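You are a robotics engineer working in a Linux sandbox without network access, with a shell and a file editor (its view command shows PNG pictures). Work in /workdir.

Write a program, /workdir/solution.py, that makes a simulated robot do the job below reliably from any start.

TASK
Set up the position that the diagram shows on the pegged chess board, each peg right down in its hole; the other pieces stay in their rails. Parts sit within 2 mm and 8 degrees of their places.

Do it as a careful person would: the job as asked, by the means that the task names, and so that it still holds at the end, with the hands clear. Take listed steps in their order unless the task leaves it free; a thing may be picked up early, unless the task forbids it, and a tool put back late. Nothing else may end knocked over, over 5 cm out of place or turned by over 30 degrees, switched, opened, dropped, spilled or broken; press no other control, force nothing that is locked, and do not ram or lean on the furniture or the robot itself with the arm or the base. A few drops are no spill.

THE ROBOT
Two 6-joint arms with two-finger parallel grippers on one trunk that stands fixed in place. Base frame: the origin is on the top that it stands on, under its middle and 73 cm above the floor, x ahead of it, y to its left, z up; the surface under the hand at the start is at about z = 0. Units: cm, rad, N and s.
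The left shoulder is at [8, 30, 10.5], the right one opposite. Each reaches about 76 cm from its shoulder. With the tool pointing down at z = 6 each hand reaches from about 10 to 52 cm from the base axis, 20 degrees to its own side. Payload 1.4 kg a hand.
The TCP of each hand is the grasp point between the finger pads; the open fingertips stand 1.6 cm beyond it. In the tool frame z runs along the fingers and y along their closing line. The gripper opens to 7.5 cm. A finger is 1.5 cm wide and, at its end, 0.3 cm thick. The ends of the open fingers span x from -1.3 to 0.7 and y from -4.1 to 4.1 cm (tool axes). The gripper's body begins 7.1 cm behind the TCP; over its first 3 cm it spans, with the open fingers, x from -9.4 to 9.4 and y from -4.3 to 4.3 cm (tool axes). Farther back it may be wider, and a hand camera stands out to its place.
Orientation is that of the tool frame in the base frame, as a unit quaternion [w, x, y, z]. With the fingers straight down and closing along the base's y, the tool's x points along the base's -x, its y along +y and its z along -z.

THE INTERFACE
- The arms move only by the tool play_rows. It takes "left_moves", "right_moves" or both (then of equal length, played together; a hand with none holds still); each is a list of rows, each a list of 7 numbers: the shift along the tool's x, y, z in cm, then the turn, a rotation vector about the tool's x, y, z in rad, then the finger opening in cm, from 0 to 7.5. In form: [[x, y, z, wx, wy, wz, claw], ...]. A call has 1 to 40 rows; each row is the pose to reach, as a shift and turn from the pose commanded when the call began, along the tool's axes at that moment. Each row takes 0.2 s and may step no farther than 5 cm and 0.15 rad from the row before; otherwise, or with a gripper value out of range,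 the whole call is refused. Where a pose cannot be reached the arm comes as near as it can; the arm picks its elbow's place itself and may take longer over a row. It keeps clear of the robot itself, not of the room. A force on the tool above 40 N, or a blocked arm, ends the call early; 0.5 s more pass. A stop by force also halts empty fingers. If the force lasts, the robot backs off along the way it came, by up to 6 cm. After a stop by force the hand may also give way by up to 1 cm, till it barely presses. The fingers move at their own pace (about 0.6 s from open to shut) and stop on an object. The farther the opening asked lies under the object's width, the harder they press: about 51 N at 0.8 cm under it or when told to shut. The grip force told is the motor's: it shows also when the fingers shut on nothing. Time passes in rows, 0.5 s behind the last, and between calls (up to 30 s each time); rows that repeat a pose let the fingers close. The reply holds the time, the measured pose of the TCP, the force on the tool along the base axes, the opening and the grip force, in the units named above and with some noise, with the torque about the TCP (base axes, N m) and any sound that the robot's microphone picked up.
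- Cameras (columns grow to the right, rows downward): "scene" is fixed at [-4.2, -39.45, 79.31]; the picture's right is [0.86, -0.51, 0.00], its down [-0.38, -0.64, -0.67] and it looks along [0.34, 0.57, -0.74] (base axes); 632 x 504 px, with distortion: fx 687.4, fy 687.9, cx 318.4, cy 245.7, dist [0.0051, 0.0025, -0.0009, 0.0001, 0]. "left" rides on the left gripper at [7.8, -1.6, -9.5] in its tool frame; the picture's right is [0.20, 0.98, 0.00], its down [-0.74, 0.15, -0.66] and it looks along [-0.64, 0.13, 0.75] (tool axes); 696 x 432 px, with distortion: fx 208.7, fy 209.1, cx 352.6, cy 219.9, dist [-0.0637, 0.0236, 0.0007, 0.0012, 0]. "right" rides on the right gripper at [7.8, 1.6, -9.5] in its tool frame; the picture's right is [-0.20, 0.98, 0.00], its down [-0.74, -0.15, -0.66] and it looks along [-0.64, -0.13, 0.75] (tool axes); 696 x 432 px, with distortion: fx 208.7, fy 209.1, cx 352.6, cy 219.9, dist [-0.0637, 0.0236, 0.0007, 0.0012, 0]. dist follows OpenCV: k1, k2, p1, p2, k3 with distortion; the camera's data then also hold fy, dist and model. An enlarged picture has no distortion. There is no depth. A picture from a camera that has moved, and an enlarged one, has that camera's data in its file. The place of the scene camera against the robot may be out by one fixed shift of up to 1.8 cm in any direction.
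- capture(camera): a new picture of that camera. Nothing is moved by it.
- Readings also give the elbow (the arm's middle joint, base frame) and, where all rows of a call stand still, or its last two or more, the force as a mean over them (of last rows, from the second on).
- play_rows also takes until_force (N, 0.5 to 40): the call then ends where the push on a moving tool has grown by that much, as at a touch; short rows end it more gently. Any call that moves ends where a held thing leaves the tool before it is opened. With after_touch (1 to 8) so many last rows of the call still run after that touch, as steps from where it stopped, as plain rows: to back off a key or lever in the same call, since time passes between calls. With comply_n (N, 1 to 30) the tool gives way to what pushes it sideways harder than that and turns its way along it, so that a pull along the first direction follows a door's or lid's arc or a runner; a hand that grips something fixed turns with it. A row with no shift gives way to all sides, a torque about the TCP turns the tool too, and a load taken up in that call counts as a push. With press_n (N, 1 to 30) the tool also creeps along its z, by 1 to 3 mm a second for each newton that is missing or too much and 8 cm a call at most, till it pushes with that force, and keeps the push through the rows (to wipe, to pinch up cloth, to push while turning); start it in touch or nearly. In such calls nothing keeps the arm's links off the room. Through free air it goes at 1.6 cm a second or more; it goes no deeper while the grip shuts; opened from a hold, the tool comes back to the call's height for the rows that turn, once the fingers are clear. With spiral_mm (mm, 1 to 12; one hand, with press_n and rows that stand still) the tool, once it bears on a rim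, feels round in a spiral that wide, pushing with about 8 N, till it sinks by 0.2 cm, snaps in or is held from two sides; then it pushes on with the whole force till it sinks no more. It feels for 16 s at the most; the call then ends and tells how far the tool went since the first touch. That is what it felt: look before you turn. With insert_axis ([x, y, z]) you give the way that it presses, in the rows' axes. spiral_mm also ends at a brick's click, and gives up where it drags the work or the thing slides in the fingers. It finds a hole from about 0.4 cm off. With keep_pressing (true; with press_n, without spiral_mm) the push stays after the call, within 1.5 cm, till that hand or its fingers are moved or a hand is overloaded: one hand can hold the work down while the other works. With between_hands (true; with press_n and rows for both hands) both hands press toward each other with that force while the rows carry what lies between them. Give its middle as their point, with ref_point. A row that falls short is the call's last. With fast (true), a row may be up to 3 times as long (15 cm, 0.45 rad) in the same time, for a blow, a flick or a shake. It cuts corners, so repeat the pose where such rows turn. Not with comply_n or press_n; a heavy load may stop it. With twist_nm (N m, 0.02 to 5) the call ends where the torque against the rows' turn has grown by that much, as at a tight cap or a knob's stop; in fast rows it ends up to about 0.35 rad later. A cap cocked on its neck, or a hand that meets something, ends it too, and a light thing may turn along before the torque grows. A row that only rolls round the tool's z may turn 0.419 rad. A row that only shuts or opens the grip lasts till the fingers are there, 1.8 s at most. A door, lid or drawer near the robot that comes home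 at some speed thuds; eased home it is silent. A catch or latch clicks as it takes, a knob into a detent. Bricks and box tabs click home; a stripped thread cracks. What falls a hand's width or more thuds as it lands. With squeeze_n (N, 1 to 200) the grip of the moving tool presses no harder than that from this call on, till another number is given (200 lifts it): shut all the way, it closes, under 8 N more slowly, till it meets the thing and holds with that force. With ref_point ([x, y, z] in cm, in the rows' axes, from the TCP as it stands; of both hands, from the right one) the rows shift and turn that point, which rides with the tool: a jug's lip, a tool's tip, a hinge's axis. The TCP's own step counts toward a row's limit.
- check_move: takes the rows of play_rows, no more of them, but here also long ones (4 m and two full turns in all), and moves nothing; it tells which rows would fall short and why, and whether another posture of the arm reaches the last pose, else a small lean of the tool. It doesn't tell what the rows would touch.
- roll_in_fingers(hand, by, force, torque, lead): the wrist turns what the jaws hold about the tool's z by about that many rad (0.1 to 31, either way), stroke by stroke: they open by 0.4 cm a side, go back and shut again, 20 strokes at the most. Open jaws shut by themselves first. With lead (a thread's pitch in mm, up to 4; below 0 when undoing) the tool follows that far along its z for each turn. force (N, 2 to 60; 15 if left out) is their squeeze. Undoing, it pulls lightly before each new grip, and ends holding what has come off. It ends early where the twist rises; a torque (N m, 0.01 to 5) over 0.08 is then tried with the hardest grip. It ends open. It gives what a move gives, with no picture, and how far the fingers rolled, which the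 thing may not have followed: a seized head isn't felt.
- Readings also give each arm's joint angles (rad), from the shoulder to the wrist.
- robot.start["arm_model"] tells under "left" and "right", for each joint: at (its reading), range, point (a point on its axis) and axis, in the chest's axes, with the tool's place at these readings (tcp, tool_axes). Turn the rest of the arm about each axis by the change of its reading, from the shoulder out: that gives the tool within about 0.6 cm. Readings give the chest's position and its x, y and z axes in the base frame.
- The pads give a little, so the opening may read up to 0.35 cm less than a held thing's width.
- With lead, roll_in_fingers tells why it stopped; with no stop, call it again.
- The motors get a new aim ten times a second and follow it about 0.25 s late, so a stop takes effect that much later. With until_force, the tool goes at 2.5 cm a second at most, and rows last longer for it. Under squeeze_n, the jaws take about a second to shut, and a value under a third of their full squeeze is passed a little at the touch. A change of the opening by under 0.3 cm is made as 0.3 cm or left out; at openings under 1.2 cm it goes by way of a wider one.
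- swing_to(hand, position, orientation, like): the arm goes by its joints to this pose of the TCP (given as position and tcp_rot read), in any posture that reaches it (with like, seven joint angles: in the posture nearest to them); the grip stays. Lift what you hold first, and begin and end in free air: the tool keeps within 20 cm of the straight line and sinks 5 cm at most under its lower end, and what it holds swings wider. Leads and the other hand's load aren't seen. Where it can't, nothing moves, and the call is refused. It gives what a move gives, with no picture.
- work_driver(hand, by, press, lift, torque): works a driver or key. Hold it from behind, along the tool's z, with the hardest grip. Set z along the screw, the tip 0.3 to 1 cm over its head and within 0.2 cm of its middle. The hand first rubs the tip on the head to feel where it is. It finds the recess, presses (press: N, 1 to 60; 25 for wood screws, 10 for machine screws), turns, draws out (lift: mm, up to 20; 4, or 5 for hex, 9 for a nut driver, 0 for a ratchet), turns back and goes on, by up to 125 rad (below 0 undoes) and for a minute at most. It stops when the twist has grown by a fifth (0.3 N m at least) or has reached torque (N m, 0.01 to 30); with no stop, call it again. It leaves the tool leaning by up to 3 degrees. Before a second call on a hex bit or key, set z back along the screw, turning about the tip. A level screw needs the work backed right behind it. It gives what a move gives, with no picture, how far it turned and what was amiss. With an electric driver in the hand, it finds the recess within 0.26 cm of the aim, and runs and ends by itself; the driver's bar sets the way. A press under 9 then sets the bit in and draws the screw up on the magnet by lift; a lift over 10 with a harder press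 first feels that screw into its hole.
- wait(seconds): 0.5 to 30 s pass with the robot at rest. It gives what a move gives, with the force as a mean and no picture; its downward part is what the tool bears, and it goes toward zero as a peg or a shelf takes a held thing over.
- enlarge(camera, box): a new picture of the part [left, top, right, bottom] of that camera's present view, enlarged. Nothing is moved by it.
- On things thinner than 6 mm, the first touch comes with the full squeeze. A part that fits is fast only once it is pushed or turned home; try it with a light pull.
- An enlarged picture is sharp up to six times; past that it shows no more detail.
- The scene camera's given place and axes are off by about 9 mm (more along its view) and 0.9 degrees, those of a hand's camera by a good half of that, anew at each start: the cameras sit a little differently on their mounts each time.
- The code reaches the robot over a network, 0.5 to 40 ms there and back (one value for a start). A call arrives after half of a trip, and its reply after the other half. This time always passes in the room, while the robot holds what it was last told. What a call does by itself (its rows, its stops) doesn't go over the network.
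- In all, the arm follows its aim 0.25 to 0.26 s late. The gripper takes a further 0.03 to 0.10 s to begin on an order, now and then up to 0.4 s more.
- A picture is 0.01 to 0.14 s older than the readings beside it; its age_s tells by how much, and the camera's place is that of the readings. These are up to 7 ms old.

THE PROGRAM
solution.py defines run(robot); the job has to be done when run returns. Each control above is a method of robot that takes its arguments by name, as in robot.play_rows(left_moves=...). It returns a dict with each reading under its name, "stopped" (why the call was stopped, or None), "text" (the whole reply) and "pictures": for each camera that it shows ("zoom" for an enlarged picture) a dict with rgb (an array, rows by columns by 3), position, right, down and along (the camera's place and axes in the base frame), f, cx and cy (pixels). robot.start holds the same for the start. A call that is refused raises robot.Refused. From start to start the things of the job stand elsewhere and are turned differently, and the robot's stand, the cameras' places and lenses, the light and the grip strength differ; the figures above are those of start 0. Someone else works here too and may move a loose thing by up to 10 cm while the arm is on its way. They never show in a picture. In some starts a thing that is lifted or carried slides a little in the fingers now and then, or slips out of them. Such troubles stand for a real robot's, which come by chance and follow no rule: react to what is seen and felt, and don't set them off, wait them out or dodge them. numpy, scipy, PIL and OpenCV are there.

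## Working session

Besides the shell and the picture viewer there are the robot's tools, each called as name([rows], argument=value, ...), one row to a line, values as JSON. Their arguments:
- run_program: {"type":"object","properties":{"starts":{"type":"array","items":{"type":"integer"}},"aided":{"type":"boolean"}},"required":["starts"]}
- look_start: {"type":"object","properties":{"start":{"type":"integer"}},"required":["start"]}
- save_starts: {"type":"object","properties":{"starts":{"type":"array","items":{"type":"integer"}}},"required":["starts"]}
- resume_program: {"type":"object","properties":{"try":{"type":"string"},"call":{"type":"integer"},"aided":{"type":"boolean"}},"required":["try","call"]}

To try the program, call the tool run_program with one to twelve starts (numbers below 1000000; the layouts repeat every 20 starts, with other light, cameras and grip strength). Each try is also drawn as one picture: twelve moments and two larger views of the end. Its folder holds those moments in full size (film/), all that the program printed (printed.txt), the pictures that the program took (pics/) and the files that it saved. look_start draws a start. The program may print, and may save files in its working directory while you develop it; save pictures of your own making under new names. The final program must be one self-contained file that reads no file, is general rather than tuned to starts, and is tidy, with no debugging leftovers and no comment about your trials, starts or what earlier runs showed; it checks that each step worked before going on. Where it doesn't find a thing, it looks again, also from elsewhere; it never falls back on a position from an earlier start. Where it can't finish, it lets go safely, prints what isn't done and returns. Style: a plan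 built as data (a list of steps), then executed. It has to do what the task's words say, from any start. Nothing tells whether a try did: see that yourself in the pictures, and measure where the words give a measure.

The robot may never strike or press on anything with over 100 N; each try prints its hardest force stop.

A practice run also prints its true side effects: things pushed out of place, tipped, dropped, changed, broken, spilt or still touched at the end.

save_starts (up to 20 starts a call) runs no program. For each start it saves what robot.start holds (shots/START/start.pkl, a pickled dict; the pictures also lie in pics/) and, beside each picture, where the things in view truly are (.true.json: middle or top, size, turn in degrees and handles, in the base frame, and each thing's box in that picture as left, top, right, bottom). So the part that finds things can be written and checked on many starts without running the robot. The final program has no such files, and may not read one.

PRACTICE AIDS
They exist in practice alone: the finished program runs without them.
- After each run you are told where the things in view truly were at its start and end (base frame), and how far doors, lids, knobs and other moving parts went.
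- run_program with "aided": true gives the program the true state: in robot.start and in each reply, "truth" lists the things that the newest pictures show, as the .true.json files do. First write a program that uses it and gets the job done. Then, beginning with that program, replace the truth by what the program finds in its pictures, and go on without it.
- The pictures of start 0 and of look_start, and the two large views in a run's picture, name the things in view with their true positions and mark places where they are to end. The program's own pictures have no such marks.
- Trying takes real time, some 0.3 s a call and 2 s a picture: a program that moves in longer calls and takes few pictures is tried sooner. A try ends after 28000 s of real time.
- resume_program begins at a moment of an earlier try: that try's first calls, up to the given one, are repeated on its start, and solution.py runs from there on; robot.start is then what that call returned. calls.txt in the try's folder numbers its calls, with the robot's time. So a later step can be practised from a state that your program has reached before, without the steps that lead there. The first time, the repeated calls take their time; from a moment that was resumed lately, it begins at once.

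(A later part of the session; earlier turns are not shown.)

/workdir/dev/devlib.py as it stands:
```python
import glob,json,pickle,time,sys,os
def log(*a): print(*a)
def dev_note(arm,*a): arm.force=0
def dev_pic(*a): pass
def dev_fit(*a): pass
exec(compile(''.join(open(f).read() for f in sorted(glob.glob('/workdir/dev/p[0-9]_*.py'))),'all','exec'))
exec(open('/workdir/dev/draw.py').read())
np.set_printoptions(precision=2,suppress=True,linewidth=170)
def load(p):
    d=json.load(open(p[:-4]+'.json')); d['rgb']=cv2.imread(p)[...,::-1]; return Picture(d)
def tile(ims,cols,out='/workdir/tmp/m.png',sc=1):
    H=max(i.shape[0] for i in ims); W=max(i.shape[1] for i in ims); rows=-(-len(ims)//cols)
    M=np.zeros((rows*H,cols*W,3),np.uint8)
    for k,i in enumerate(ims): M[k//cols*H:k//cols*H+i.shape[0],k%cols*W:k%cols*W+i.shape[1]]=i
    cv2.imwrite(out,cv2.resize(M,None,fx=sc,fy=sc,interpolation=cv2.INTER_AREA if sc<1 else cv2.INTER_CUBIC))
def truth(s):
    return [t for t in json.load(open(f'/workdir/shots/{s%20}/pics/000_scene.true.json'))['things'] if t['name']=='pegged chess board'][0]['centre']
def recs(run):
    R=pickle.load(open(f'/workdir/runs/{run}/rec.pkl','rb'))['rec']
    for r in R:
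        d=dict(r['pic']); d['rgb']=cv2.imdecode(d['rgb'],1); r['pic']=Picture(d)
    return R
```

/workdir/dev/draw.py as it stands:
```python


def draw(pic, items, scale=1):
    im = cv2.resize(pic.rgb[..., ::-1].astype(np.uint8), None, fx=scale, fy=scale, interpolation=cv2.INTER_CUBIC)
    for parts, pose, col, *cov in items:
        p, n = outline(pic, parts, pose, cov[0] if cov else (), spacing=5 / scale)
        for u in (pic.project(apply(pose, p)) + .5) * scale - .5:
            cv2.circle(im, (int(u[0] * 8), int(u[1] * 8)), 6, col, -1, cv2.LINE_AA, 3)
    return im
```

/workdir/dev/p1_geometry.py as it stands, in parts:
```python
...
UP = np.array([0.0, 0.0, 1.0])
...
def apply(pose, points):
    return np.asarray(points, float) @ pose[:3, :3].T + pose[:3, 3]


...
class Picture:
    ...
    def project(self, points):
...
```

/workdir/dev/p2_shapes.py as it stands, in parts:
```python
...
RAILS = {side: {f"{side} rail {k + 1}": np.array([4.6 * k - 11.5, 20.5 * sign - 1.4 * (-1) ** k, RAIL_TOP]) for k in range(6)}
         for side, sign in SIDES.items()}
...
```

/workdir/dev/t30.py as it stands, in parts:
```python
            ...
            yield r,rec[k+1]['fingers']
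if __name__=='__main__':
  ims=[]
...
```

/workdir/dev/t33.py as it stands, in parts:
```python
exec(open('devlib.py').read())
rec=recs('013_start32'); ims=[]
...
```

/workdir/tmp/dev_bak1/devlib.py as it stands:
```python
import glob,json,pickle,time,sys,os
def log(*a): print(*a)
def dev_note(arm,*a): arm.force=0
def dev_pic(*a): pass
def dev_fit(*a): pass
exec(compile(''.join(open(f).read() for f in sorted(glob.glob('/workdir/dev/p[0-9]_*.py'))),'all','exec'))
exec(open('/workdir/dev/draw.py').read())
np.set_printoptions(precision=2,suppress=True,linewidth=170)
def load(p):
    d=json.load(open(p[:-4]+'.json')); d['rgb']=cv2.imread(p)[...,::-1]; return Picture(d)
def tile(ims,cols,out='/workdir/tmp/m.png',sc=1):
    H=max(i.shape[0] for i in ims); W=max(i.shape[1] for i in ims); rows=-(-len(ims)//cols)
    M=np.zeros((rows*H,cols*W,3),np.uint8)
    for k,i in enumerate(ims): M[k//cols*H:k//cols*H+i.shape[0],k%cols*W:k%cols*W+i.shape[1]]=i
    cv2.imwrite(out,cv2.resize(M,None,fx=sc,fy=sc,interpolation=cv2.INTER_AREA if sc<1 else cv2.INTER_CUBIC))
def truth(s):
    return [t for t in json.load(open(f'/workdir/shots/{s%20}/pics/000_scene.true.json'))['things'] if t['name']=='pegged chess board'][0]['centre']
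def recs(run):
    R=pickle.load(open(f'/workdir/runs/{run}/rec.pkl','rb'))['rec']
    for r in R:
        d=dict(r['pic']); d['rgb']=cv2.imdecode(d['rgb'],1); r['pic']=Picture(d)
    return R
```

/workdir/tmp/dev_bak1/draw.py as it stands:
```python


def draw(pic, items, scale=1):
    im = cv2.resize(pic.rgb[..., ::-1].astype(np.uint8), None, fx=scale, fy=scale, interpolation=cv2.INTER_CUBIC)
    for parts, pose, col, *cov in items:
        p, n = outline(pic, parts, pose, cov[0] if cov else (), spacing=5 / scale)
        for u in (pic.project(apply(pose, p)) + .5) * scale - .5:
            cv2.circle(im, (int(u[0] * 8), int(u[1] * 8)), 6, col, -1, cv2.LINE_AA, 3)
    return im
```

run_program(starts=[41,43,44,48,52,45,47,49,53,46,50,55])

```text
start 41: the program ran to its end; ended at 278 s after 257 calls; force stops 0; side effects: none; picture: runs/018_start41/film.png
truly, at the start (base frame, cm): pegged chess board middle [36.7, -5.0, 2.1], turned -90.0 degrees; pegged white rook middle [25.2, 14.1, 4.5], turned -90.0 degrees; pegged white pawn middle [34.4, 14.1, 4.2], turned -90.0 degrees; pegged white king middle [39.0, 16.9, 5.6], turned -90.0 degrees; pegged white knight middle [48.2, 16.8, 4.8], turned -90.0 degrees; pegged black bishop middle [25.2, -26.9, 4.9], turned 90.0 degrees; pegged black king middle [34.4, -26.9, 5.6], turned 90.0 degrees; pegged black pawn middle [43.6, -26.9, 4.2], turned 90.0 degrees; pegged black knight middle [39.0, -24.0, 4.8], turned 90.0 degrees; peg rail middle [36.7, -25.5, 2.0], turned -90.0 degrees; pegged black queen middle [48.2, -24.1, 5.1], turned 90.0 degrees; pegged black rook middle [29.8, -24.1, 4.5], turned 90.0 degrees; peg rail middle [36.7, 15.5, 2.0], turned -90.0 degrees; pegged white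 queen middle [29.8, 16.9, 5.1], turned -90.0 degrees; pegged white bishop middle [43.6, 14.1, 4.9], turned -90.0 degrees; chess project board middle [37.2, -5.0, 0.5], turned -90.0 degrees
truly, at the end (base frame, cm): pegged chess board middle [36.7, -5.0, 2.1], turned -90.0 degrees; pegged white rook middle [26.2, -3.5, 4.7], turned -90.0 degrees; pegged white pawn middle [32.2, 2.5, 4.4], turned -91.0 degrees; pegged white king middle [29.2, -12.5, 5.8], turned -90.0 degrees; pegged white knight middle [35.2, -9.6, 5.0], turned -89.0 degrees; pegged black bishop middle [25.2, -26.9, 4.9], turned 90.0 degrees; pegged black king middle [44.2, -0.5, 5.8], turned 91.0 degrees; pegged black pawn middle [41.2, -12.5, 4.4], turned 90.0 degrees; pegged black rook middle [29.8, -24.1, 4.5], turned 90.0 degrees; pegged black knight middle [39.0, -24.0, 4.8], turned 90.0 degrees; peg rail middle [36.7, -25.5, 2.0], turned -90.0 degrees; pegged black queen middle [48.2, -24.1, 5.1], turned 90.0 degrees; pegged white queen middle [29.8, 16.9, 5.1], turned -90.0 degrees; peg rail middle [36.7, 15.5, 2.0], turned -90.0 degrees; pegged white bishop middle [43.6, 14.1, 4.9], turned -90.0 degrees; chess project board middle [37.2, -5.0, 0.5], turned -90.0 degrees
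The diagram shows: white pawn b3, black king c7, white rook d1, black bishop e6, white knight f4, white king g2, black pawn g6
solution.py:384: RuntimeWarning: All-NaN slice encountered
  return np.nanmedian(pic.sample(stem[None], pic.grey)) / np.percentile(pic.grey, 90)
Not done: black bishop on e6

start 43: the program ran to its end; ended at 342 s after 325 calls; force stops 0; side effects: none; picture: runs/018_start43/film.png
truly, at the start (base frame, cm): pegged chess board middle [31.7, 10.0, 2.1], turned -90.0 degrees; pegged white rook middle [20.2, 29.1, 4.5], turned -90.0 degrees; pegged white pawn middle [29.4, 29.1, 4.2], turned -90.0 degrees; pegged white king middle [34.0, 31.9, 5.6], turned -90.0 degrees; pegged white knight middle [43.2, 31.8, 4.8], turned -90.0 degrees; pegged black bishop middle [20.2, -11.9, 4.9], turned 90.0 degrees; pegged black king middle [29.4, -11.9, 5.6], turned 90.0 degrees; pegged black pawn middle [38.6, -11.9, 4.2], turned 90.0 degrees; pegged white bishop middle [38.6, 29.1, 4.9], turned -90.0 degrees; peg rail middle [31.7, 30.5, 2.0], turned -90.0 degrees; pegged white queen middle [24.8, 31.9, 5.1], turned -90.0 degrees; pegged black queen middle [43.2, -9.1, 5.1], turned 90.0 degrees; pegged black knight middle [34.0, -9.0, 4.8], turned 90.0 degrees; peg rail middle [31.7, -10.5, 2.0], turned -90.0 degrees; chess project board middle [32.2, 10.0, 0.5], turned -90.0 degrees; pegged black rook middle [24.8, -9.1, 4.5], turned 90.0 degrees
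truly, at the end (base frame, cm): pegged chess board middle [31.7, 10.0, 2.1], turned -90.0 degrees; pegged white rook middle [21.2, 11.5, 4.7], turned -91.0 degrees; pegged white pawn middle [27.2, 17.5, 4.4], turned -91.0 degrees; pegged white king middle [24.2, 2.5, 5.8], turned -88.0 degrees; pegged white knight middle [30.2, 5.4, 5.0], turned -89.0 degrees; pegged black bishop middle [36.2, 8.5, 5.1], turned 106.0 degrees; pegged black king middle [39.2, 14.5, 5.8], turned 90.0 degrees; pegged black pawn middle [36.2, 2.5, 4.4], turned 90.0 degrees; pegged white queen middle [24.8, 31.9, 5.1], turned -90.0 degrees; pegged white bishop middle [38.6, 29.1, 4.9], turned -90.0 degrees; peg rail middle [31.7, 30.5, 2.0], turned -90.0 degrees; pegged black knight middle [34.0, -9.0, 4.8], turned 90.0 degrees; peg rail middle [31.7, -10.5, 2.0], turned -90.0 degrees; pegged black rook middle [24.8, -9.1, 4.5], turned 90.0 degrees; pegged black queen middle [43.2, -9.1, 5.1], turned 90.0 degrees; chess project board middle [32.2, 10.0, 0.5], turned -90.0 degrees
The diagram shows: white pawn b3, black king c7, white rook d1, black bishop e6, white knight f4, white king g2, black pawn g6

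start 44: the program ran to its end; ended at 326 s after 312 calls; force stops 0; side effects: none; picture: runs/018_start44/film.png
truly, at the start (base frame, cm): pegged chess board middle [31.7, -5.0, 2.1], turned -90.0 degrees; pegged white rook middle [20.2, 14.1, 4.5], turned -90.0 degrees; pegged white pawn middle [29.4, 14.1, 4.2], turned -90.0 degrees; pegged white king middle [34.0, 16.9, 5.6], turned -90.0 degrees; pegged white knight middle [43.2, 16.8, 4.8], turned -90.0 degrees; pegged black bishop middle [20.2, -26.9, 4.9], turned 90.0 degrees; pegged black king middle [29.4, -26.9, 5.6], turned 90.0 degrees; pegged black pawn middle [38.6, -26.9, 4.2], turned 90.0 degrees; pegged black queen middle [43.2, -24.1, 5.1], turned 90.0 degrees; pegged black knight middle [34.0, -24.0, 4.8], turned 90.0 degrees; peg rail middle [31.7, -25.5, 2.0], turned -90.0 degrees; pegged white bishop middle [38.6, 14.1, 4.9], turned -90.0 degrees; pegged black rook middle [24.8, -24.1, 4.5], turned 90.0 degrees; peg rail middle [31.7, 15.5, 2.0], turned -90.0 degrees; pegged white queen middle [24.8, 16.9, 5.1], turned -90.0 degrees; chess project board middle [32.2, -5.0, 0.5], turned -90.0 degrees
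truly, at the end (base frame, cm): pegged chess board middle [31.7, -5.0, 2.1], turned -90.0 degrees; pegged white rook middle [21.2, -3.5, 4.7], turned -87.0 degrees; pegged white pawn middle [27.2, 2.5, 4.4], turned -92.0 degrees; pegged white king middle [24.2, -12.5, 5.8], turned -90.0 degrees; pegged white knight middle [30.2, -9.6, 5.0], turned -89.0 degrees; pegged black bishop middle [36.2, -6.5, 5.1], turned 89.0 degrees; pegged black king middle [39.2, -0.5, 5.8], turned 90.0 degrees; pegged black pawn middle [36.2, -12.5, 4.4], turned 90.0 degrees; pegged black knight middle [34.0, -24.0, 4.8], turned 90.0 degrees; peg rail middle [31.7, -25.5, 2.0], turned -90.0 degrees; pegged black rook middle [24.8, -24.1, 4.5], turned 90.0 degrees; pegged black queen middle [43.2, -24.1, 5.1], turned 90.0 degrees; pegged white queen middle [24.8, 16.9, 5.1], turned -90.0 degrees; peg rail middle [31.7, 15.5, 2.0], turned -90.0 degrees; pegged white bishop middle [38.6, 14.1, 4.9], turned -90.0 degrees; chess project board middle [32.2, -5.0, 0.5], turned -90.0 degrees
The diagram shows: white pawn b3, black king c7, white rook d1, black bishop e6, white knight f4, white king g2, black pawn g6

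start 48: the program ran to its end; ended at 305 s after 291 calls; force stops 0; side effects: none; picture: runs/018_start48/film.png
truly, at the start (base frame, cm): pegged chess board middle [36.7, 5.0, 2.1], turned -90.0 degrees; pegged white rook middle [25.2, 24.1, 4.5], turned -90.0 degrees; pegged white pawn middle [34.4, 24.1, 4.2], turned -90.0 degrees; pegged white king middle [39.0, 26.9, 5.6], turned -90.0 degrees; pegged white knight middle [48.2, 26.8, 4.8], turned -90.0 degrees; pegged black bishop middle [25.2, -16.9, 4.9], turned 90.0 degrees; pegged black king middle [34.4, -16.9, 5.6], turned 90.0 degrees; pegged black pawn middle [43.6, -16.9, 4.2], turned 90.0 degrees; pegged white bishop middle [43.6, 24.1, 4.9], turned -90.0 degrees; peg rail middle [36.7, 25.5, 2.0], turned -90.0 degrees; pegged white queen middle [29.8, 26.9, 5.1], turned -90.0 degrees; pegged black knight middle [39.0, -14.0, 4.8], turned 90.0 degrees; peg rail middle [36.7, -15.5, 2.0], turned -90.0 degrees; pegged black queen middle [48.2, -14.1, 5.1], turned 90.0 degrees; pegged black rook middle [29.8, -14.1, 4.5], turned 90.0 degrees; chess project board middle [37.2, 5.0, 0.5], turned -90.0 degrees
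truly, at the end (base frame, cm): pegged chess board middle [36.7, 5.0, 2.1], turned -90.0 degrees; pegged white rook middle [26.2, 6.5, 4.7], turned -90.0 degrees; pegged white pawn middle [32.2, 12.5, 4.4], turned -91.0 degrees; pegged white king middle [29.2, -2.5, 5.8], turned -89.0 degrees; pegged white knight middle [35.2, 0.4, 5.0], turned -90.0 degrees; pegged black bishop middle [41.2, 3.5, 5.1], turned 90.0 degrees; pegged black king middle [44.2, 9.5, 5.8], turned 90.0 degrees; pegged black pawn middle [41.2, -2.5, 4.4], turned 90.0 degrees; pegged white queen middle [29.8, 26.9, 5.1], turned -90.0 degrees; peg rail middle [36.7, 25.5, 2.0], turned -90.0 degrees; pegged white bishop middle [43.6, 24.1, 4.9], turned -90.0 degrees; pegged black rook middle [29.8, -14.1, 4.5], turned 90.0 degrees; pegged black knight middle [39.0, -14.0, 4.8], turned 90.0 degrees; peg rail middle [36.7, -15.5, 2.0], turned -90.0 degrees; pegged black queen middle [48.2, -14.1, 5.1], turned 90.0 degrees; chess project board middle [37.2, 5.0, 0.5], turned -90.0 degrees
The diagram shows: white pawn b3, black king c7, white rook d1, black bishop e6, white knight f4, white king g2, black pawn g6

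start 52: the program ran to its end; ended at 352 s after 340 calls; force stops 0; side effects: none; picture: runs/018_start52/film.png
truly, at the start (base frame, cm): pegged chess board middle [36.7, -10.0, 2.1], turned -90.0 degrees; pegged white rook middle [25.2, 9.1, 4.5], turned -90.0 degrees; pegged white pawn middle [34.4, 9.1, 4.2], turned -90.0 degrees; pegged white king middle [39.0, 11.9, 5.6], turned -90.0 degrees; pegged white knight middle [48.2, 11.8, 4.8], turned -90.0 degrees; pegged black bishop middle [25.2, -31.9, 4.9], turned 90.0 degrees; pegged black king middle [34.4, -31.9, 5.6], turned 90.0 degrees; pegged black pawn middle [43.6, -31.9, 4.2], turned 90.0 degrees; pegged black knight middle [39.0, -29.0, 4.8], turned 90.0 degrees; peg rail middle [36.7, -30.5, 2.0], turned -90.0 degrees; pegged black queen middle [48.2, -29.1, 5.1], turned 90.0 degrees; pegged black rook middle [29.8, -29.1, 4.5], turned 90.0 degrees; pegged white queen middle [29.8, 11.9, 5.1], turned -90.0 degrees; peg rail middle [36.7, 10.5, 2.0], turned -90.0 degrees; pegged white bishop middle [43.6, 9.1, 4.9], turned -90.0 degrees; chess project board middle [37.2, -10.0, 0.5], turned -90.0 degrees
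truly, at the end (base frame, cm): pegged chess board middle [36.7, -10.0, 2.1], turned -90.0 degrees; pegged white rook middle [26.2, -8.5, 4.7], turned -90.0 degrees; pegged white pawn middle [32.2, -2.5, 4.4], turned -91.0 degrees; pegged white king middle [29.2, -17.5, 5.8], turned -90.0 degrees; pegged white knight middle [35.2, -14.6, 5.0], turned -91.0 degrees; pegged black bishop middle [41.2, -11.5, 5.1], turned 91.0 degrees; pegged black king middle [44.2, -5.5, 5.8], turned 91.0 degrees; pegged black pawn middle [41.2, -17.5, 4.4], turned 90.0 degrees; pegged black rook middle [29.8, -29.1, 4.5], turned 90.0 degrees; pegged black knight middle [39.0, -29.0, 4.8], turned 90.0 degrees; peg rail middle [36.7, -30.5, 2.0], turned -90.0 degrees; pegged black queen middle [48.2, -29.1, 5.1], turned 90.0 degrees; pegged white queen middle [29.8, 11.9, 5.1], turned -90.0 degrees; peg rail middle [36.7, 10.5, 2.0], turned -90.0 degrees; chess project board middle [37.2, -10.0, 0.5], turned -90.0 degrees; pegged white bishop middle [43.6, 9.1, 4.9], turned -90.0 degrees
The diagram shows: white pawn b3, black king c7, white rook d1, black bishop e6, white knight f4, white king g2, black pawn g6

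start 45: the program ran to its end; ended at 329 s after 316 calls; force stops 0; side effects: none; picture: runs/018_start45/film.png
truly, at the start (base frame, cm): pegged chess board middle [36.7, 0.0, 2.1], turned -90.0 degrees; pegged white rook middle [25.2, 19.1, 4.5], turned -90.0 degrees; pegged white pawn middle [34.4, 19.1, 4.2], turned -90.0 degrees; pegged white king middle [39.0, 21.9, 5.6], turned -90.0 degrees; pegged white knight middle [48.2, 21.8, 4.8], turned -90.0 degrees; pegged black bishop middle [25.2, -21.9, 4.9], turned 90.0 degrees; pegged black king middle [34.4, -21.9, 5.6], turned 90.0 degrees; pegged black pawn middle [43.6, -21.9, 4.2], turned 90.0 degrees; pegged black knight middle [39.0, -19.0, 4.8], turned 90.0 degrees; pegged white bishop middle [43.6, 19.1, 4.9], turned -90.0 degrees; peg rail middle [36.7, 20.5, 2.0], turned -90.0 degrees; pegged white queen middle [29.8, 21.9, 5.1], turned -90.0 degrees; peg rail middle [36.7, -20.5, 2.0], turned -90.0 degrees; pegged black queen middle [48.2, -19.1, 5.1], turned 90.0 degrees; pegged black rook middle [29.8, -19.1, 4.5], turned 90.0 degrees; chess project board middle [37.2, 0.0, 0.5], turned -90.0 degrees
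truly, at the end (base frame, cm): pegged chess board middle [36.7, 0.0, 2.1], turned -90.0 degrees; pegged white rook middle [26.2, 1.5, 4.7], turned -90.0 degrees; pegged white pawn middle [32.2, 7.5, 4.4], turned -91.0 degrees; pegged white king middle [29.2, -7.5, 5.8], turned -90.0 degrees; pegged white knight middle [35.2, -4.6, 5.0], turned -91.0 degrees; pegged black bishop middle [41.2, -1.5, 5.1], turned 90.0 degrees; pegged black king middle [44.2, 4.5, 5.8], turned 89.0 degrees; pegged black pawn middle [41.2, -7.5, 4.4], turned 90.0 degrees; pegged white queen middle [29.8, 21.9, 5.1], turned -90.0 degrees; pegged black rook middle [29.8, -19.1, 4.5], turned 90.0 degrees; pegged black knight middle [39.0, -19.0, 4.8], turned 90.0 degrees; peg rail middle [36.7, -20.5, 2.0], turned -90.0 degrees; peg rail middle [36.7, 20.5, 2.0], turned -90.0 degrees; pegged white bishop middle [43.6, 19.1, 4.9], turned -90.0 degrees; pegged black queen middle [48.2, -19.1, 5.1], turned 90.0 degrees; chess project board middle [37.2, 0.0, 0.5], turned -90.0 degrees
The diagram shows: white pawn b3, black king c7, white rook d1, black bishop e6, white knight f4, white king g2, black pawn g6

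start 47: the program ran to its end; ended at 318 s after 303 calls; force stops 0; side effects: none; picture: runs/018_start47/film.png
truly, at the start (base frame, cm): pegged chess board middle [31.7, -5.0, 2.1], turned -90.0 degrees; pegged white rook middle [20.2, 14.1, 4.5], turned -90.0 degrees; pegged white pawn middle [29.4, 14.1, 4.2], turned -90.0 degrees; pegged white king middle [34.0, 16.9, 5.6], turned -90.0 degrees; pegged white knight middle [43.2, 16.8, 4.8], turned -90.0 degrees; pegged black bishop middle [20.2, -26.9, 4.9], turned 90.0 degrees; pegged black king middle [29.4, -26.9, 5.6], turned 90.0 degrees; pegged black pawn middle [38.6, -26.9, 4.2], turned 90.0 degrees; pegged black queen middle [43.2, -24.1, 5.1], turned 90.0 degrees; pegged black knight middle [34.0, -24.0, 4.8], turned 90.0 degrees; peg rail middle [31.7, -25.5, 2.0], turned -90.0 degrees; pegged white bishop middle [38.6, 14.1, 4.9], turned -90.0 degrees; pegged black rook middle [24.8, -24.1, 4.5], turned 90.0 degrees; peg rail middle [31.7, 15.5, 2.0], turned -90.0 degrees; pegged white queen middle [24.8, 16.9, 5.1], turned -90.0 degrees; chess project board middle [32.2, -5.0, 0.5], turned -90.0 degrees
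truly, at the end (base frame, cm): pegged chess board middle [31.7, -5.0, 2.1], turned -90.0 degrees; pegged white rook middle [21.2, -3.5, 4.7], turned -90.0 degrees; pegged white pawn middle [27.2, 2.5, 4.4], turned -91.0 degrees; pegged white king middle [24.2, -12.5, 5.8], turned -91.0 degrees; pegged white knight middle [30.2, -9.6, 5.0], turned -89.0 degrees; pegged black bishop middle [36.2, -6.5, 5.1], turned 89.0 degrees; pegged black king middle [39.2, -0.5, 5.8], turned 90.0 degrees; pegged black pawn middle [36.2, -12.5, 4.4], turned 89.0 degrees; pegged black knight middle [34.0, -24.0, 4.8], turned 90.0 degrees; peg rail middle [31.7, -25.5, 2.0], turned -90.0 degrees; pegged black rook middle [24.8, -24.1, 4.5], turned 90.0 degrees; pegged black queen middle [43.2, -24.1, 5.1], turned 90.0 degrees; pegged white queen middle [24.8, 16.9, 5.1], turned -90.0 degrees; peg rail middle [31.7, 15.5, 2.0], turned -90.0 degrees; pegged white bishop middle [38.6, 14.1, 4.9], turned -90.0 degrees; chess project board middle [32.2, -5.0, 0.5], turned -90.0 degrees
The diagram shows: white pawn b3, black king c7, white rook d1, black bishop e6, white knight f4, white king g2, black pawn g6

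start 49: the program ran to its end; ended at 323 s after 305 calls; force stops 0; side effects: none; picture: runs/018_start49/film.png
truly, at the start (base frame, cm): pegged chess board middle [36.7, -5.0, 2.1], turned -90.0 degrees; pegged white rook middle [25.2, 14.1, 4.5], turned -90.0 degrees; pegged white pawn middle [34.4, 14.1, 4.2], turned -90.0 degrees; pegged white king middle [39.0, 16.9, 5.6], turned -90.0 degrees; pegged white knight middle [48.2, 16.8, 4.8], turned -90.0 degrees; pegged black bishop middle [25.2, -26.9, 4.9], turned 90.0 degrees; pegged black king middle [34.4, -26.9, 5.6], turned 90.0 degrees; pegged black pawn middle [43.6, -26.9, 4.2], turned 90.0 degrees; pegged black knight middle [39.0, -24.0, 4.8], turned 90.0 degrees; peg rail middle [36.7, -25.5, 2.0], turned -90.0 degrees; pegged black queen middle [48.2, -24.1, 5.1], turned 90.0 degrees; pegged black rook middle [29.8, -24.1, 4.5], turned 90.0 degrees; peg rail middle [36.7, 15.5, 2.0], turned -90.0 degrees; pegged white bishop middle [43.6, 14.1, 4.9], turned -90.0 degrees; pegged white queen middle [29.8, 16.9, 5.1], turned -90.0 degrees; chess project board middle [37.2, -5.0, 0.5], turned -90.0 degrees
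truly, at the end (base frame, cm): pegged chess board middle [36.7, -5.0, 2.1], turned -90.0 degrees; pegged white rook middle [26.2, -3.5, 4.7], turned -90.0 degrees; pegged white pawn middle [32.2, 2.5, 4.4], turned -90.0 degrees; pegged white king middle [29.2, -12.5, 5.8], turned -90.0 degrees; pegged white knight middle [35.2, -9.6, 5.0], turned -91.0 degrees; pegged black bishop middle [41.2, -6.5, 5.1], turned 90.0 degrees; pegged black king middle [44.2, -0.5, 5.8], turned 89.0 degrees; pegged black pawn middle [41.2, -12.5, 4.4], turned 91.0 degrees; pegged black rook middle [29.8, -24.1, 4.5], turned 90.0 degrees; pegged black knight middle [39.0, -24.0, 4.8], turned 90.0 degrees; peg rail middle [36.7, -25.5, 2.0], turned -90.0 degrees; pegged black queen middle [48.2, -24.1, 5.1], turned 90.0 degrees; pegged white queen middle [29.8, 16.9, 5.1], turned -90.0 degrees; peg rail middle [36.7, 15.5, 2.0], turned -90.0 degrees; pegged white bishop middle [43.6, 14.1, 4.9], turned -90.0 degrees; chess project board middle [37.2, -5.0, 0.5], turned -90.0 degrees
The diagram shows: white pawn b3, black king c7, white rook d1, black bishop e6, white knight f4, white king g2, black pawn g6

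start 53: the program ran to its end; ended at 321 s after 312 calls; force stops 0; side effects: none; picture: runs/018_start53/film.png
truly, at the start (base frame, cm): pegged chess board middle [36.7, 5.0, 2.1], turned -90.0 degrees; pegged white rook middle [25.2, 24.1, 4.5], turned -90.0 degrees; pegged white pawn middle [34.4, 24.1, 4.2], turned -90.0 degrees; pegged white king middle [39.0, 26.9, 5.6], turned -90.0 degrees; pegged white knight middle [48.2, 26.8, 4.8], turned -90.0 degrees; pegged black bishop middle [25.2, -16.9, 4.9], turned 90.0 degrees; pegged black king middle [34.4, -16.9, 5.6], turned 90.0 degrees; pegged black pawn middle [43.6, -16.9, 4.2], turned 90.0 degrees; pegged white bishop middle [43.6, 24.1, 4.9], turned -90.0 degrees; peg rail middle [36.7, 25.5, 2.0], turned -90.0 degrees; pegged white queen middle [29.8, 26.9, 5.1], turned -90.0 degrees; pegged black knight middle [39.0, -14.0, 4.8], turned 90.0 degrees; peg rail middle [36.7, -15.5, 2.0], turned -90.0 degrees; pegged black queen middle [48.2, -14.1, 5.1], turned 90.0 degrees; pegged black rook middle [29.8, -14.1, 4.5], turned 90.0 degrees; chess project board middle [37.2, 5.0, 0.5], turned -90.0 degrees
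truly, at the end (base frame, cm): pegged chess board middle [36.7, 5.0, 2.1], turned -90.0 degrees; pegged white rook middle [26.2, 6.5, 4.7], turned -91.0 degrees; pegged white pawn middle [32.2, 12.5, 4.4], turned -90.0 degrees; pegged white king middle [29.2, -2.5, 5.8], turned -91.0 degrees; pegged white knight middle [35.2, 0.4, 5.0], turned -90.0 degrees; pegged black bishop middle [41.2, 3.5, 5.1], turned 90.0 degrees; pegged black king middle [44.2, 9.5, 5.8], turned 89.0 degrees; pegged black pawn middle [41.2, -2.5, 4.4], turned 90.0 degrees; pegged white queen middle [29.8, 26.9, 5.1], turned -90.0 degrees; peg rail middle [36.7, 25.5, 2.0], turned -90.0 degrees; pegged white bishop middle [43.6, 24.1, 4.9], turned -90.0 degrees; pegged black rook middle [29.8, -14.1, 4.5], turned 90.0 degrees; pegged black knight middle [39.0, -14.0, 4.8], turned 90.0 degrees; peg rail middle [36.7, -15.5, 2.0], turned -90.0 degrees; pegged black queen middle [48.2, -14.1, 5.1], turned 90.0 degrees; chess project board middle [37.2, 5.0, 0.5], turned -90.0 degrees
The diagram shows: white pawn b3, black king c7, white rook d1, black bishop e6, white knight f4, white king g2, black pawn g6

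start 46: the program ran to its end; ended at 335 s after 320 calls; force stops 0; side effects: none; picture: runs/018_start46/film.png
truly, at the start (base frame, cm): pegged chess board middle [36.7, 0.0, 2.1], turned -90.0 degrees; pegged white pawn middle [34.4, 19.1, 4.2], turned -90.0 degrees; pegged white king middle [39.0, 21.9, 5.6], turned -90.0 degrees; pegged white knight middle [48.2, 21.8, 4.8], turned -90.0 degrees; pegged black bishop middle [25.2, -21.9, 4.9], turned 90.0 degrees; pegged black king middle [34.4, -21.9, 5.6], turned 90.0 degrees; pegged black pawn middle [43.6, -21.9, 4.2], turned 90.0 degrees; pegged black knight middle [39.0, -19.0, 4.8], turned 90.0 degrees; pegged white bishop middle [43.6, 19.1, 4.9], turned -90.0 degrees; peg rail middle [36.7, 20.5, 2.0], turned -90.0 degrees; peg rail middle [36.7, -20.5, 2.0], turned -90.0 degrees; pegged white queen middle [29.8, 21.9, 5.1], turned -90.0 degrees; pegged black queen middle [48.2, -19.1, 5.1], turned 90.0 degrees; pegged black rook middle [29.8, -19.1, 4.5], turned 90.0 degrees; chess project board middle [37.2, 0.0, 0.5], turned -90.0 degrees; chess diagram middle [64.4, -3.7, 13.3], turned -90.0 degrees
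truly, at the end (base frame, cm): pegged chess board middle [36.7, 0.0, 2.1], turned -90.0 degrees; pegged white rook middle [26.2, 1.5, 4.7], turned -90.0 degrees; pegged white pawn middle [32.2, 7.5, 4.4], turned -90.0 degrees; pegged white king middle [29.2, -7.5, 5.8], turned -90.0 degrees; pegged white knight middle [35.2, -4.6, 5.0], turned -91.0 degrees; pegged black bishop middle [41.2, -1.5, 5.1], turned 90.0 degrees; pegged black king middle [44.2, 4.5, 5.8], turned 90.0 degrees; pegged black pawn middle [41.2, -7.5, 4.4], turned 90.0 degrees; pegged white queen middle [29.8, 21.9, 5.1], turned -90.0 degrees; peg rail middle [36.7, 20.5, 2.0], turned -90.0 degrees; pegged black rook middle [29.8, -19.1, 4.5], turned 90.0 degrees; pegged black knight middle [39.0, -19.0, 4.8], turned 90.0 degrees; peg rail middle [36.7, -20.5, 2.0], turned -90.0 degrees; pegged white bishop middle [43.6, 19.1, 4.9], turned -90.0 degrees; pegged black queen middle [48.2, -19.1, 5.1], turned 90.0 degrees; chess project board middle [37.2, 0.0, 0.5], turned -90.0 degrees
The diagram shows: white pawn b3, black king c7, white rook d1, black bishop e6, white knight f4, white king g2, black pawn g6

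start 50: the program ran to its end; ended at 289 s after 270 calls; force stops 0; side effects: none; picture: runs/018_start50/film.png
truly, at the start (base frame, cm): pegged chess board middle [36.7, 0.0, 2.1], turned -90.0 degrees; pegged white rook middle [25.2, 19.1, 4.5], turned -90.0 degrees; pegged white pawn middle [34.4, 19.1, 4.2], turned -90.0 degrees; pegged white king middle [39.0, 21.9, 5.6], turned -90.0 degrees; pegged white knight middle [48.2, 21.8, 4.8], turned -90.0 degrees; pegged black bishop middle [25.2, -21.9, 4.9], turned 90.0 degrees; pegged black king middle [34.4, -21.9, 5.6], turned 90.0 degrees; pegged black pawn middle [43.6, -21.9, 4.2], turned 90.0 degrees; pegged black knight middle [39.0, -19.0, 4.8], turned 90.0 degrees; pegged white bishop middle [43.6, 19.1, 4.9], turned -90.0 degrees; peg rail middle [36.7, 20.5, 2.0], turned -90.0 degrees; peg rail middle [36.7, -20.5, 2.0], turned -90.0 degrees; pegged white queen middle [29.8, 21.9, 5.1], turned -90.0 degrees; pegged black queen middle [48.2, -19.1, 5.1], turned 90.0 degrees; pegged black rook middle [29.8, -19.1, 4.5], turned 90.0 degrees; chess project board middle [37.2, 0.0, 0.5], turned -90.0 degrees
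truly, at the end (base frame, cm): pegged chess board middle [36.7, 0.0, 2.1], turned -90.0 degrees; pegged white rook middle [26.2, 1.5, 4.7], turned -89.0 degrees; pegged white pawn middle [32.2, 7.5, 4.4], turned -91.0 degrees; pegged white king middle [29.2, -7.5, 5.8], turned -90.0 degrees; pegged white knight middle [35.2, -4.6, 5.0], turned -89.0 degrees; pegged black bishop middle [41.2, -1.5, 5.1], turned 90.0 degrees; pegged black king middle [34.4, -21.9, 5.6], turned 90.0 degrees; pegged black pawn middle [41.2, -7.5, 4.4], turned 89.0 degrees; pegged white queen middle [29.8, 21.9, 5.1], turned -90.0 degrees; pegged black rook middle [29.8, -19.1, 4.5], turned 90.0 degrees; pegged black knight middle [39.0, -19.0, 4.8], turned 90.0 degrees; peg rail middle [36.7, -20.5, 2.0], turned -90.0 degrees; peg rail middle [36.7, 20.5, 2.0], turned -90.0 degrees; pegged white bishop middle [43.6, 19.1, 4.9], turned -90.0 degrees; pegged black queen middle [48.2, -19.1, 5.1], turned 90.0 degrees; chess project board middle [37.2, 0.0, 0.5], turned -90.0 degrees
The diagram shows: white pawn b3, black king c7, white rook d1, black bishop e6, white knight f4, white king g2, black pawn g6
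Not done: black king on c7

start 55: the program ran to its end; ended at 334 s after 318 calls; force stops 0; side effects: none; picture: runs/018_start55/film.png
truly, at the start (base frame, cm): pegged chess board middle [36.7, 5.0, 2.1], turned -90.0 degrees; pegged white rook middle [25.2, 24.1, 4.5], turned -90.0 degrees; pegged white pawn middle [34.4, 24.1, 4.2], turned -90.0 degrees; pegged white king middle [39.0, 26.9, 5.6], turned -90.0 degrees; pegged white knight middle [48.2, 26.8, 4.8], turned -90.0 degrees; pegged black bishop middle [25.2, -16.9, 4.9], turned 90.0 degrees; pegged black king middle [34.4, -16.9, 5.6], turned 90.0 degrees; pegged black pawn middle [43.6, -16.9, 4.2], turned 90.0 degrees; pegged white bishop middle [43.6, 24.1, 4.9], turned -90.0 degrees; peg rail middle [36.7, 25.5, 2.0], turned -90.0 degrees; pegged white queen middle [29.8, 26.9, 5.1], turned -90.0 degrees; pegged black knight middle [39.0, -14.0, 4.8], turned 90.0 degrees; peg rail middle [36.7, -15.5, 2.0], turned -90.0 degrees; pegged black queen middle [48.2, -14.1, 5.1], turned 90.0 degrees; pegged black rook middle [29.8, -14.1, 4.5], turned 90.0 degrees; chess project board middle [37.2, 5.0, 0.5], turned -90.0 degrees
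truly, at the end (base frame, cm): pegged chess board middle [36.7, 5.0, 2.1], turned -90.0 degrees; pegged white rook middle [25.2, 24.1, 4.5], turned -90.0 degrees; pegged white pawn middle [32.2, 12.5, 4.4], turned -91.0 degrees; pegged white king middle [29.2, -2.5, 5.8], turned -88.0 degrees; pegged white knight middle [35.2, 0.4, 5.0], turned -90.0 degrees; pegged black bishop middle [41.2, 3.5, 5.1], turned 90.0 degrees; pegged black king middle [44.2, 9.5, 5.8], turned 88.0 degrees; pegged black pawn middle [41.2, -2.5, 4.4], turned 91.0 degrees; pegged white queen middle [29.8, 26.9, 5.1], turned -90.0 degrees; peg rail middle [36.7, 25.5, 2.0], turned -90.0 degrees; pegged white bishop middle [43.6, 24.1, 4.9], turned -90.0 degrees; pegged black rook middle [29.8, -14.1, 4.5], turned 90.0 degrees; pegged black knight middle [39.0, -14.0, 4.8], turned 90.0 degrees; peg rail middle [36.7, -15.5, 2.0], turned -90.0 degrees; pegged black queen middle [48.2, -14.1, 5.1], turned 90.0 degrees; chess project board middle [37.2, 5.0, 0.5], turned -90.0 degrees
The diagram shows: white pawn b3, black king c7, white rook d1, black bishop e6, white knight f4, white king g2, black pawn g6
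Not done: white rook on d1
```

```bash
cd /workdir/runs && for s in 41 50 55; do echo == $s; grep -A7 "  rail" 018_start$s/log.txt | cut -c1-150; grep "pieces\|plan" 018_start$s/log.txt | cut -c1-260 | tail -9; done; grep -H "SLID\|TROUBLE\|!!" 018*/log.txt | cut -c1-200
```

```text
== 41
   24   rail [[0.56 0.86 0.52 0.5  0.48 0.48 0.58 0.52 0.62]
 [0.53 0.5  0.5  0.48 0.95 0.67 0.55 0.49 0.58]
 [0.94 0.52 0.48 0.49 0.49 0.44 0.57 0.52 0.66]
 [0.54 0.58 0.49 0.48 0.7  0.92 0.57 0.53 0.58]
 [0.58 0.51 0.5  0.93 0.45 0.42 0.54 0.5  0.57]
 [0.46 0.53 0.47 0.4  0.43 0.41 0.47 0.61 0.89]] [[0.59 0.86 0.8  0.87 0.91 0.88]]
   24   pieces ['the white rook', 'the white queen', 'the white pawn', 'the white king', 'the white bishop', 'the white knight']
   24 STEP rest left
--
   43   rail [[0.51 0.47 0.39 0.77 0.27 0.25 0.36 0.32 0.45]
 [0.57 0.69 0.5  0.52 0.47 0.42 0.58 0.5  0.6 ]
 [0.59 0.61 0.55 0.47 0.57 0.67 0.62 0.52 0.6 ]
 [0.51 0.53 0.46 0.45 0.38 0.33 0.75 0.47 0.54]
 [0.9  0.47 0.43 0.36 0.37 0.37 0.47 0.44 0.45]
 [0.49 0.42 0.43 0.46 0.78 0.59 0.44 0.39 0.41]] [[ nan 0.07 0.09 0.09 0.11 0.12]]
   47     crossings 26
   47     look right tip [ -4.31 -27.21   9.25] jump [ 0.13  0.41 -0.24] [-1.25  0.88 -0.57] F [ 2.3 -1.1  2.9] w 7.5
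   47   rail [[0.53 0.49 0.41 0.78 0.33 0.3  0.47 0.38 0.51]
 [0.59 0.65 0.45 0.5  0.46 0.45 0.64 0.51 0.61]
 [0.59 0.56 0.51 0.5  0.6  0.64 0.58 0.48 0.54]
 [0.43 0.5  0.41 0.38 0.35 0.31 0.73 0.49 0.47]
 [0.84 0.44 0.42 0.4  0.38 0.38 0.44 0.43 0.44]
 [0.42 0.35 0.38 0.41 0.74 0.6  0.35 0.34 0.35]] [[ nan 0.07 0.09 0.09 0.11 0.12]
 [0.11 0.1  0.15 0.11 0.11 0.15]]
   50     crossings 29
--
   50   rail [[0.55 0.51 0.43 0.82 0.32 0.33 0.52 0.42 0.55]
 [0.58 0.65 0.47 0.54 0.46 0.43 0.64 0.51 0.6 ]
 [0.59 0.6  0.54 0.5  0.63 0.7  0.6  0.52 0.57]
 [0.44 0.51 0.43 0.38 0.36 0.34 0.76 0.53 0.47]
 [0.86 0.45 0.44 0.43 0.41 0.4  0.44 0.44 0.44]
 [0.45 0.38 0.41 0.44 0.78 0.61 0.37 0.37 0.37]] [[ nan 0.07 0.09 0.09 0.11 0.12]
 [0.11 0.1  0.15 0.11 0.11 0.15]
 [0.12 0.13 0.15 0.15 0.14 0.15]]
   24   pieces ['the white rook', 'the white queen', 'the white pawn', 'the white king', 'the white bishop', 'the white knight']
   39 STEP name_pieces right
   50   pieces ['the white rook', 'the white queen', 'the white pawn', 'the white king', 'the white bishop', 'the white knight', 'the white bishop', 'the black rook', 'the black king', 'the black knight', 'the black pawn', 'the black queen']
   50 plan the black king right c7 cost 0.7 lean 22 [15. 15.]
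   50 plan the black pawn right g6 cost 1.2 lean 22 [45. 45.]
   50 plan the white king left g2 cost 0.3 lean 22 [-45. -45.]
   50 plan the white knight left f4 cost 1.2 lean 22 [-30. -30.]
   50 plan the white rook left d1 cost 1.3 lean 22 [0. 0.]
   50 plan the white pawn left b3 cost 0.7 lean 22 [-15. -15.]
== 50
   24   rail [[0.33 0.44 0.37 0.26 0.25 0.27 0.4  0.32 0.38]
 [0.56 0.49 0.48 0.47 0.88 0.62 0.55 0.49 0.56]
 [0.93 0.55 0.5  0.49 0.52 0.45 0.65 0.51 0.59]
 [0.6  0.61 0.52 0.48 0.71 0.91 0.61 0.54 0.6 ]
 [0.62 0.54 0.49 0.94 0.45 0.43 0.56 0.53 0.53]
 [0.47 0.55 0.5  0.41 0.41 0.4  0.51 0.6  0.88]] [[0.36 0.5  0.42 0.71 0.74 0.94]]
   27     crossings 33
   27     look left tip [-1.61 27.77 12.48] jump [0.04 0.29 0.08] [-0.43  0.05  0.38] F [2.6 1.6 2.1] w 7.5
   27   rail [[0.43 0.64 0.45 0.34 0.36 0.37 0.41 0.42 0.49]
 [0.55 0.5  0.49 0.47 0.9  0.65 0.58 0.5  0.61]
 [0.93 0.56 0.5  0.5  0.47 0.43 0.64 0.53 0.6 ]
 [0.58 0.59 0.5  0.48 0.68 0.91 0.59 0.55 0.6 ]
 [0.58 0.52 0.49 0.93 0.47 0.45 0.54 0.52 0.52]
 [0.46 0.57 0.49 0.42 0.43 0.41 0.48 0.63 0.86]] [[0.36 0.5  0.42 0.71 0.74 0.94]
 [0.55 0.66 0.59 0.71 0.72 0.9 ]]
   27   pieces ['the white rook', 'the white queen', 'the white pawn', 'the white king', 'the white bishop', 'the white knight']
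--
   47   rail [[0.38 0.49 0.44 0.9  0.31 0.33 0.57 0.44 0.53]
 [0.55 0.57 0.48 0.58 0.44 0.44 0.66 0.55 0.61]
 [0.58 0.61 0.57 0.52 0.59 0.75 0.64 0.57 0.63]
 [0.45 0.51 0.46 0.41 0.39 0.43 0.77 0.58 0.47]
 [0.85 0.47 0.49 0.42 0.42 0.43 0.45 0.46 0.44]
 [0.51 0.43 0.43 0.52 0.79 0.6  0.41 0.44 0.4 ]] [[0.28 0.31 0.4  0.21 0.23 0.59]]
   50     crossings 28
   50     look right tip [ -4.01 -27.86   8.69] jump [-0.06 -0.26  0.16] [ 0.18 -0.34 -0.07] F [3.1 0.1 2.9] w 7.5
   50   rail [[0.44 0.51 0.45 0.84 0.35 0.36 0.59 0.46 0.57]
 [0.58 0.6  0.49 0.55 0.47 0.45 0.67 0.55 0.62]
 [0.59 0.61 0.58 0.53 0.67 0.82 0.65 0.56 0.62]
 [0.42 0.51 0.44 0.41 0.35 0.37 0.75 0.58 0.47]
 [0.85 0.48 0.45 0.44 0.41 0.42 0.44 0.46 0.46]
 [0.49 0.41 0.43 0.48 0.81 0.6  0.39 0.41 0.38]] [[0.28 0.31 0.4  0.21 0.23 0.59]
 [0.28 0.36 0.51 0.2  0.24 0.45]]
   54     crossings 31
--
   54   rail [[0.48 0.53 0.47 0.88 0.38 0.38 0.59 0.47 0.57]
 [0.59 0.59 0.49 0.59 0.49 0.47 0.67 0.56 0.62]
 [0.6  0.63 0.59 0.52 0.67 0.83 0.65 0.58 0.62]
 [0.43 0.53 0.46 0.41 0.36 0.38 0.75 0.59 0.47]
 [0.87 0.48 0.48 0.43 0.42 0.43 0.44 0.47 0.46]
 [0.51 0.45 0.46 0.49 0.84 0.62 0.42 0.43 0.43]] [[0.28 0.31 0.4  0.21 0.23 0.59]
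 [0.28 0.36 0.51 0.2  0.24 0.45]
 [0.36 0.3  0.36 0.19 0.27 0.45]]
   27   pieces ['the white rook', 'the white queen', 'the white pawn', 'the white king', 'the white bishop', 'the white knight']
   42 STEP name_pieces right
   54   pieces ['the white rook', 'the white queen', 'the white pawn', 'the white king', 'the white bishop', 'the white knight', 'the black bishop', 'the black knight', 'the white king', 'the black knight', 'the black pawn', 'the white queen']
   54 plan the black bishop right e6 cost 0.8 lean 22 [15. 15.]
   54 plan the black pawn right g6 cost 0.9 lean 22 [45. 45.]
   54 plan the white king left g2 cost 0.4 lean 22 [-45. -45.]
   54 plan the white knight left f4 cost 1.3 lean 22 [-30. -30.]
   54 plan the white rook left d1 cost 1.3 lean 22 [0. 0.]
   54 plan the white pawn left b3 cost 0.8 lean 22 [-15. -15.]
== 55
   23   rail [[0.31 0.44 0.32 0.31 0.29 0.28 0.36 0.31 0.38]
 [0.47 0.44 0.46 0.45 0.87 0.59 0.51 0.44 0.54]
 [0.27 0.25 0.22 0.2  0.2  0.19 0.29 0.22 0.28]
 [0.56 0.57 0.48 0.49 0.73 0.91 0.58 0.5  0.57]
 [0.5  0.51 0.49 0.92 0.36 0.39 0.54 0.49 0.5 ]
 [0.44 0.5  0.45 0.38 0.4  0.4  0.43 0.62 0.84]] [[0.32 0.45 0.37 0.7  0.74 0.92]]
   27     crossings 35
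   27     look left tip [-0.84 27.42 12.18] jump [-0.07  0.2   0.08] [-0.29 -0.3   0.21] F [3.9 0.9 2.7] w 7.5
   27   rail [[0.43 0.63 0.42 0.38 0.33 0.37 0.42 0.44 0.5 ]
 [0.5  0.48 0.49 0.45 0.89 0.64 0.56 0.47 0.61]
 [0.6  0.4  0.34 0.35 0.33 0.3  0.44 0.36 0.43]
 [0.57 0.57 0.49 0.48 0.7  0.91 0.57 0.52 0.59]
 [0.49 0.5  0.49 0.92 0.4  0.42 0.51 0.49 0.49]
 [0.44 0.53 0.47 0.39 0.42 0.39 0.44 0.64 0.83]] [[0.32 0.45 0.37 0.7  0.74 0.92]
 [0.51 0.62 0.52 0.76 0.79 0.91]]
   27   pieces ['the black rook', 'the white queen', 'the white pawn', 'the white king', 'the white bishop', 'the white knight']
--
   46   rail [[0.43 0.41 0.4  0.83 0.32 0.28 0.42 0.36 0.41]
 [0.51 0.66 0.5  0.47 0.51 0.48 0.64 0.51 0.56]
 [0.54 0.57 0.51 0.46 0.59 0.66 0.61 0.51 0.59]
 [0.48 0.51 0.43 0.4  0.35 0.35 0.72 0.46 0.5 ]
 [0.9  0.46 0.44 0.4  0.41 0.41 0.48 0.45 0.44]
 [0.52 0.45 0.44 0.44 0.81 0.6  0.45 0.4  0.42]] [[0.14 0.15 0.21 0.15 0.15 0.29]]
   50     crossings 33
   50     look right tip [ -2.39 -31.06  13.19] jump [ 0.39 -0.11  0.26] [-0.34  0.65 -0.52] F [3.5 0.1 2.4] w 7.5
   50   rail [[0.46 0.45 0.42 0.79 0.37 0.35 0.52 0.37 0.5 ]
 [0.52 0.71 0.5  0.46 0.49 0.46 0.63 0.53 0.54]
 [0.56 0.57 0.49 0.49 0.65 0.77 0.63 0.5  0.59]
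 [0.45 0.5  0.43 0.39 0.34 0.37 0.73 0.46 0.45]
 [0.84 0.45 0.42 0.42 0.45 0.42 0.46 0.44 0.43]
 [0.53 0.47 0.43 0.49 0.81 0.61 0.46 0.41 0.41]] [[0.14 0.15 0.21 0.15 0.15 0.29]
 [0.24 0.27 0.44 0.15 0.18 0.73]]
   54     crossings 35
--
   54   rail [[0.49 0.49 0.44 0.84 0.38 0.36 0.55 0.41 0.54]
 [0.54 0.68 0.5  0.52 0.5  0.47 0.63 0.54 0.56]
 [0.59 0.61 0.52 0.5  0.65 0.78 0.63 0.54 0.61]
 [0.44 0.51 0.44 0.38 0.35 0.38 0.75 0.5  0.44]
 [0.87 0.45 0.45 0.44 0.44 0.42 0.45 0.45 0.43]
 [0.53 0.47 0.46 0.48 0.85 0.64 0.44 0.45 0.41]] [[0.14 0.15 0.21 0.15 0.15 0.29]
 [0.24 0.27 0.44 0.15 0.18 0.73]
 [0.22 0.26 0.3  0.16 0.19 0.41]]
   27   pieces ['the black rook', 'the white queen', 'the white pawn', 'the white king', 'the white bishop', 'the white knight']
   42 STEP name_pieces right
   54   pieces ['the black rook', 'the white queen', 'the white pawn', 'the white king', 'the white bishop', 'the white knight', 'the black bishop', 'the black rook', 'the black king', 'the black knight', 'the black pawn', 'the white queen']
   54 plan the black king right c7 cost 2.4 lean 35 [30. 30.]
   54 plan the black bishop right e6 cost 1.3 lean 28 [0. 0.]
   54 plan the black pawn right g6 cost 0.8 lean 22 [45. 45.]
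   54 plan the white king left g2 cost 0.4 lean 22 [-30. -30.]
   54 plan the white knight left f4 cost 1.1 lean 22 [-30. -30.]
   54 plan the white pawn left b3 cost 0.5 lean 22 [-15. -15.]
018_start43/log.txt:   82     SLID
018_start43/log.txt:  173     SLID
018_start46/log.txt:   72     SLID
018_start50/log.txt:  231     SLID
018_start52/log.txt:  237     SLID
018_start55/log.txt:   81     SLID
018_start55/log.txt:   97     SLID
```

```bash
cd /workdir/dev && cat > t34.py <<'E'
exec(open('devlib.py').read())
import re
def rail_cases(run):
    L=open(f'/workdir/runs/{run}/log.txt').read().split('\n'); ts={int(l.split()[0]) for l in L if '  rail [' in l}
    for r in recs(run):
        if r['pic'].size[0]>0 and abs(r['pic'].dist).max()==0 and any(abs(r['t']-t)<.51 for t in ts) and r['t']<70: yield r
if __name__=='__main__':
    ims=[]
    for run,side in (('018_start41','right'),('018_start50','right'),('018_start55','left'),('018_start55','right')):
        for r in [r for r in rail_cases(run) if r['side']==side][:4]:
            im=r['pic'].rgb[...,::-1].astype(np.uint8).copy()
            for h,s in RAILS[side].items():
                for u in r['pic'].project(apply(r['view'],s+np.linspace(.5,2.5,3)[:,None]*UP)): cv2.circle(im,(int(u[0]),int(u[1])),2,(255,0,255),-1)
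            cv2.putText(im,run[4:]+side+' f%.0f'%r['pic'].f[0],(4,24),0,.8,(0,255,0),2); ims.append(im)
    tile(ims,4,'/tmp/m.png',.68)
E
python t34.py; grep -H -B1 "SLID" ../runs/018*/log.txt | grep held | cut -c9-200
```

```text
018_start43/log.txt-   82     held 0.78 6.5 [ 0.01  0.   -0.01] [ 0.05  1.2  -0.33] slid 0.83 7.4 [-0.14 -0.01  0.13] [-0.04  9.11  0.43] w 1.72
018_start43/log.txt-  173     held 0.79 3.3 [-0.02  0.   -0.01] [-0.07  1.42  0.31] slid 0.86 4.0 [-0.07 -0.02  0.05] [-0.24  4.71  0.71] w 1.43
018_start46/log.txt-   72     held 0.75 5.8 [-0.08 -0.03 -0.  ] [ 0.01 -0.1   2.01] slid 0.84 7.1 [-0.11 -0.07  0.29] [-0.18  3.14  2.32] w 1.72
018_start50/log.txt-  231     held 0.70 2.8 [-0.1  -0.16  0.02] [-0.11  0.91  3.78] slid 0.80 3.6 [-0.11 -0.17 -0.31] [-0.21 -1.08  3.46] w 1.73
018_start52/log.txt-  237     held 0.57 2.5 [ 0.05  0.13 -0.02] [-0.43  0.24 -2.94] slid 0.81 5.2 [0.09 0.07 0.51] [-0.8   1.77 -0.8 ] w 2.35
018_start55/log.txt-   81     held 0.79 6.4 [-0.05 -0.   -0.01] [-0.05  1.35 -0.12] slid 0.83 7.1 [-0.16 -0.    0.01] [-0.03  6.42  0.44] w 1.72
018_start55/log.txt-   97     held 0.70 4.9 [0.04 0.   0.01] [ 0.02 -0.42 -0.19] slid 0.84 7.1 [ 0.08 -0.07  0.52] [-0.03  3.22  0.43] w 1.72
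```

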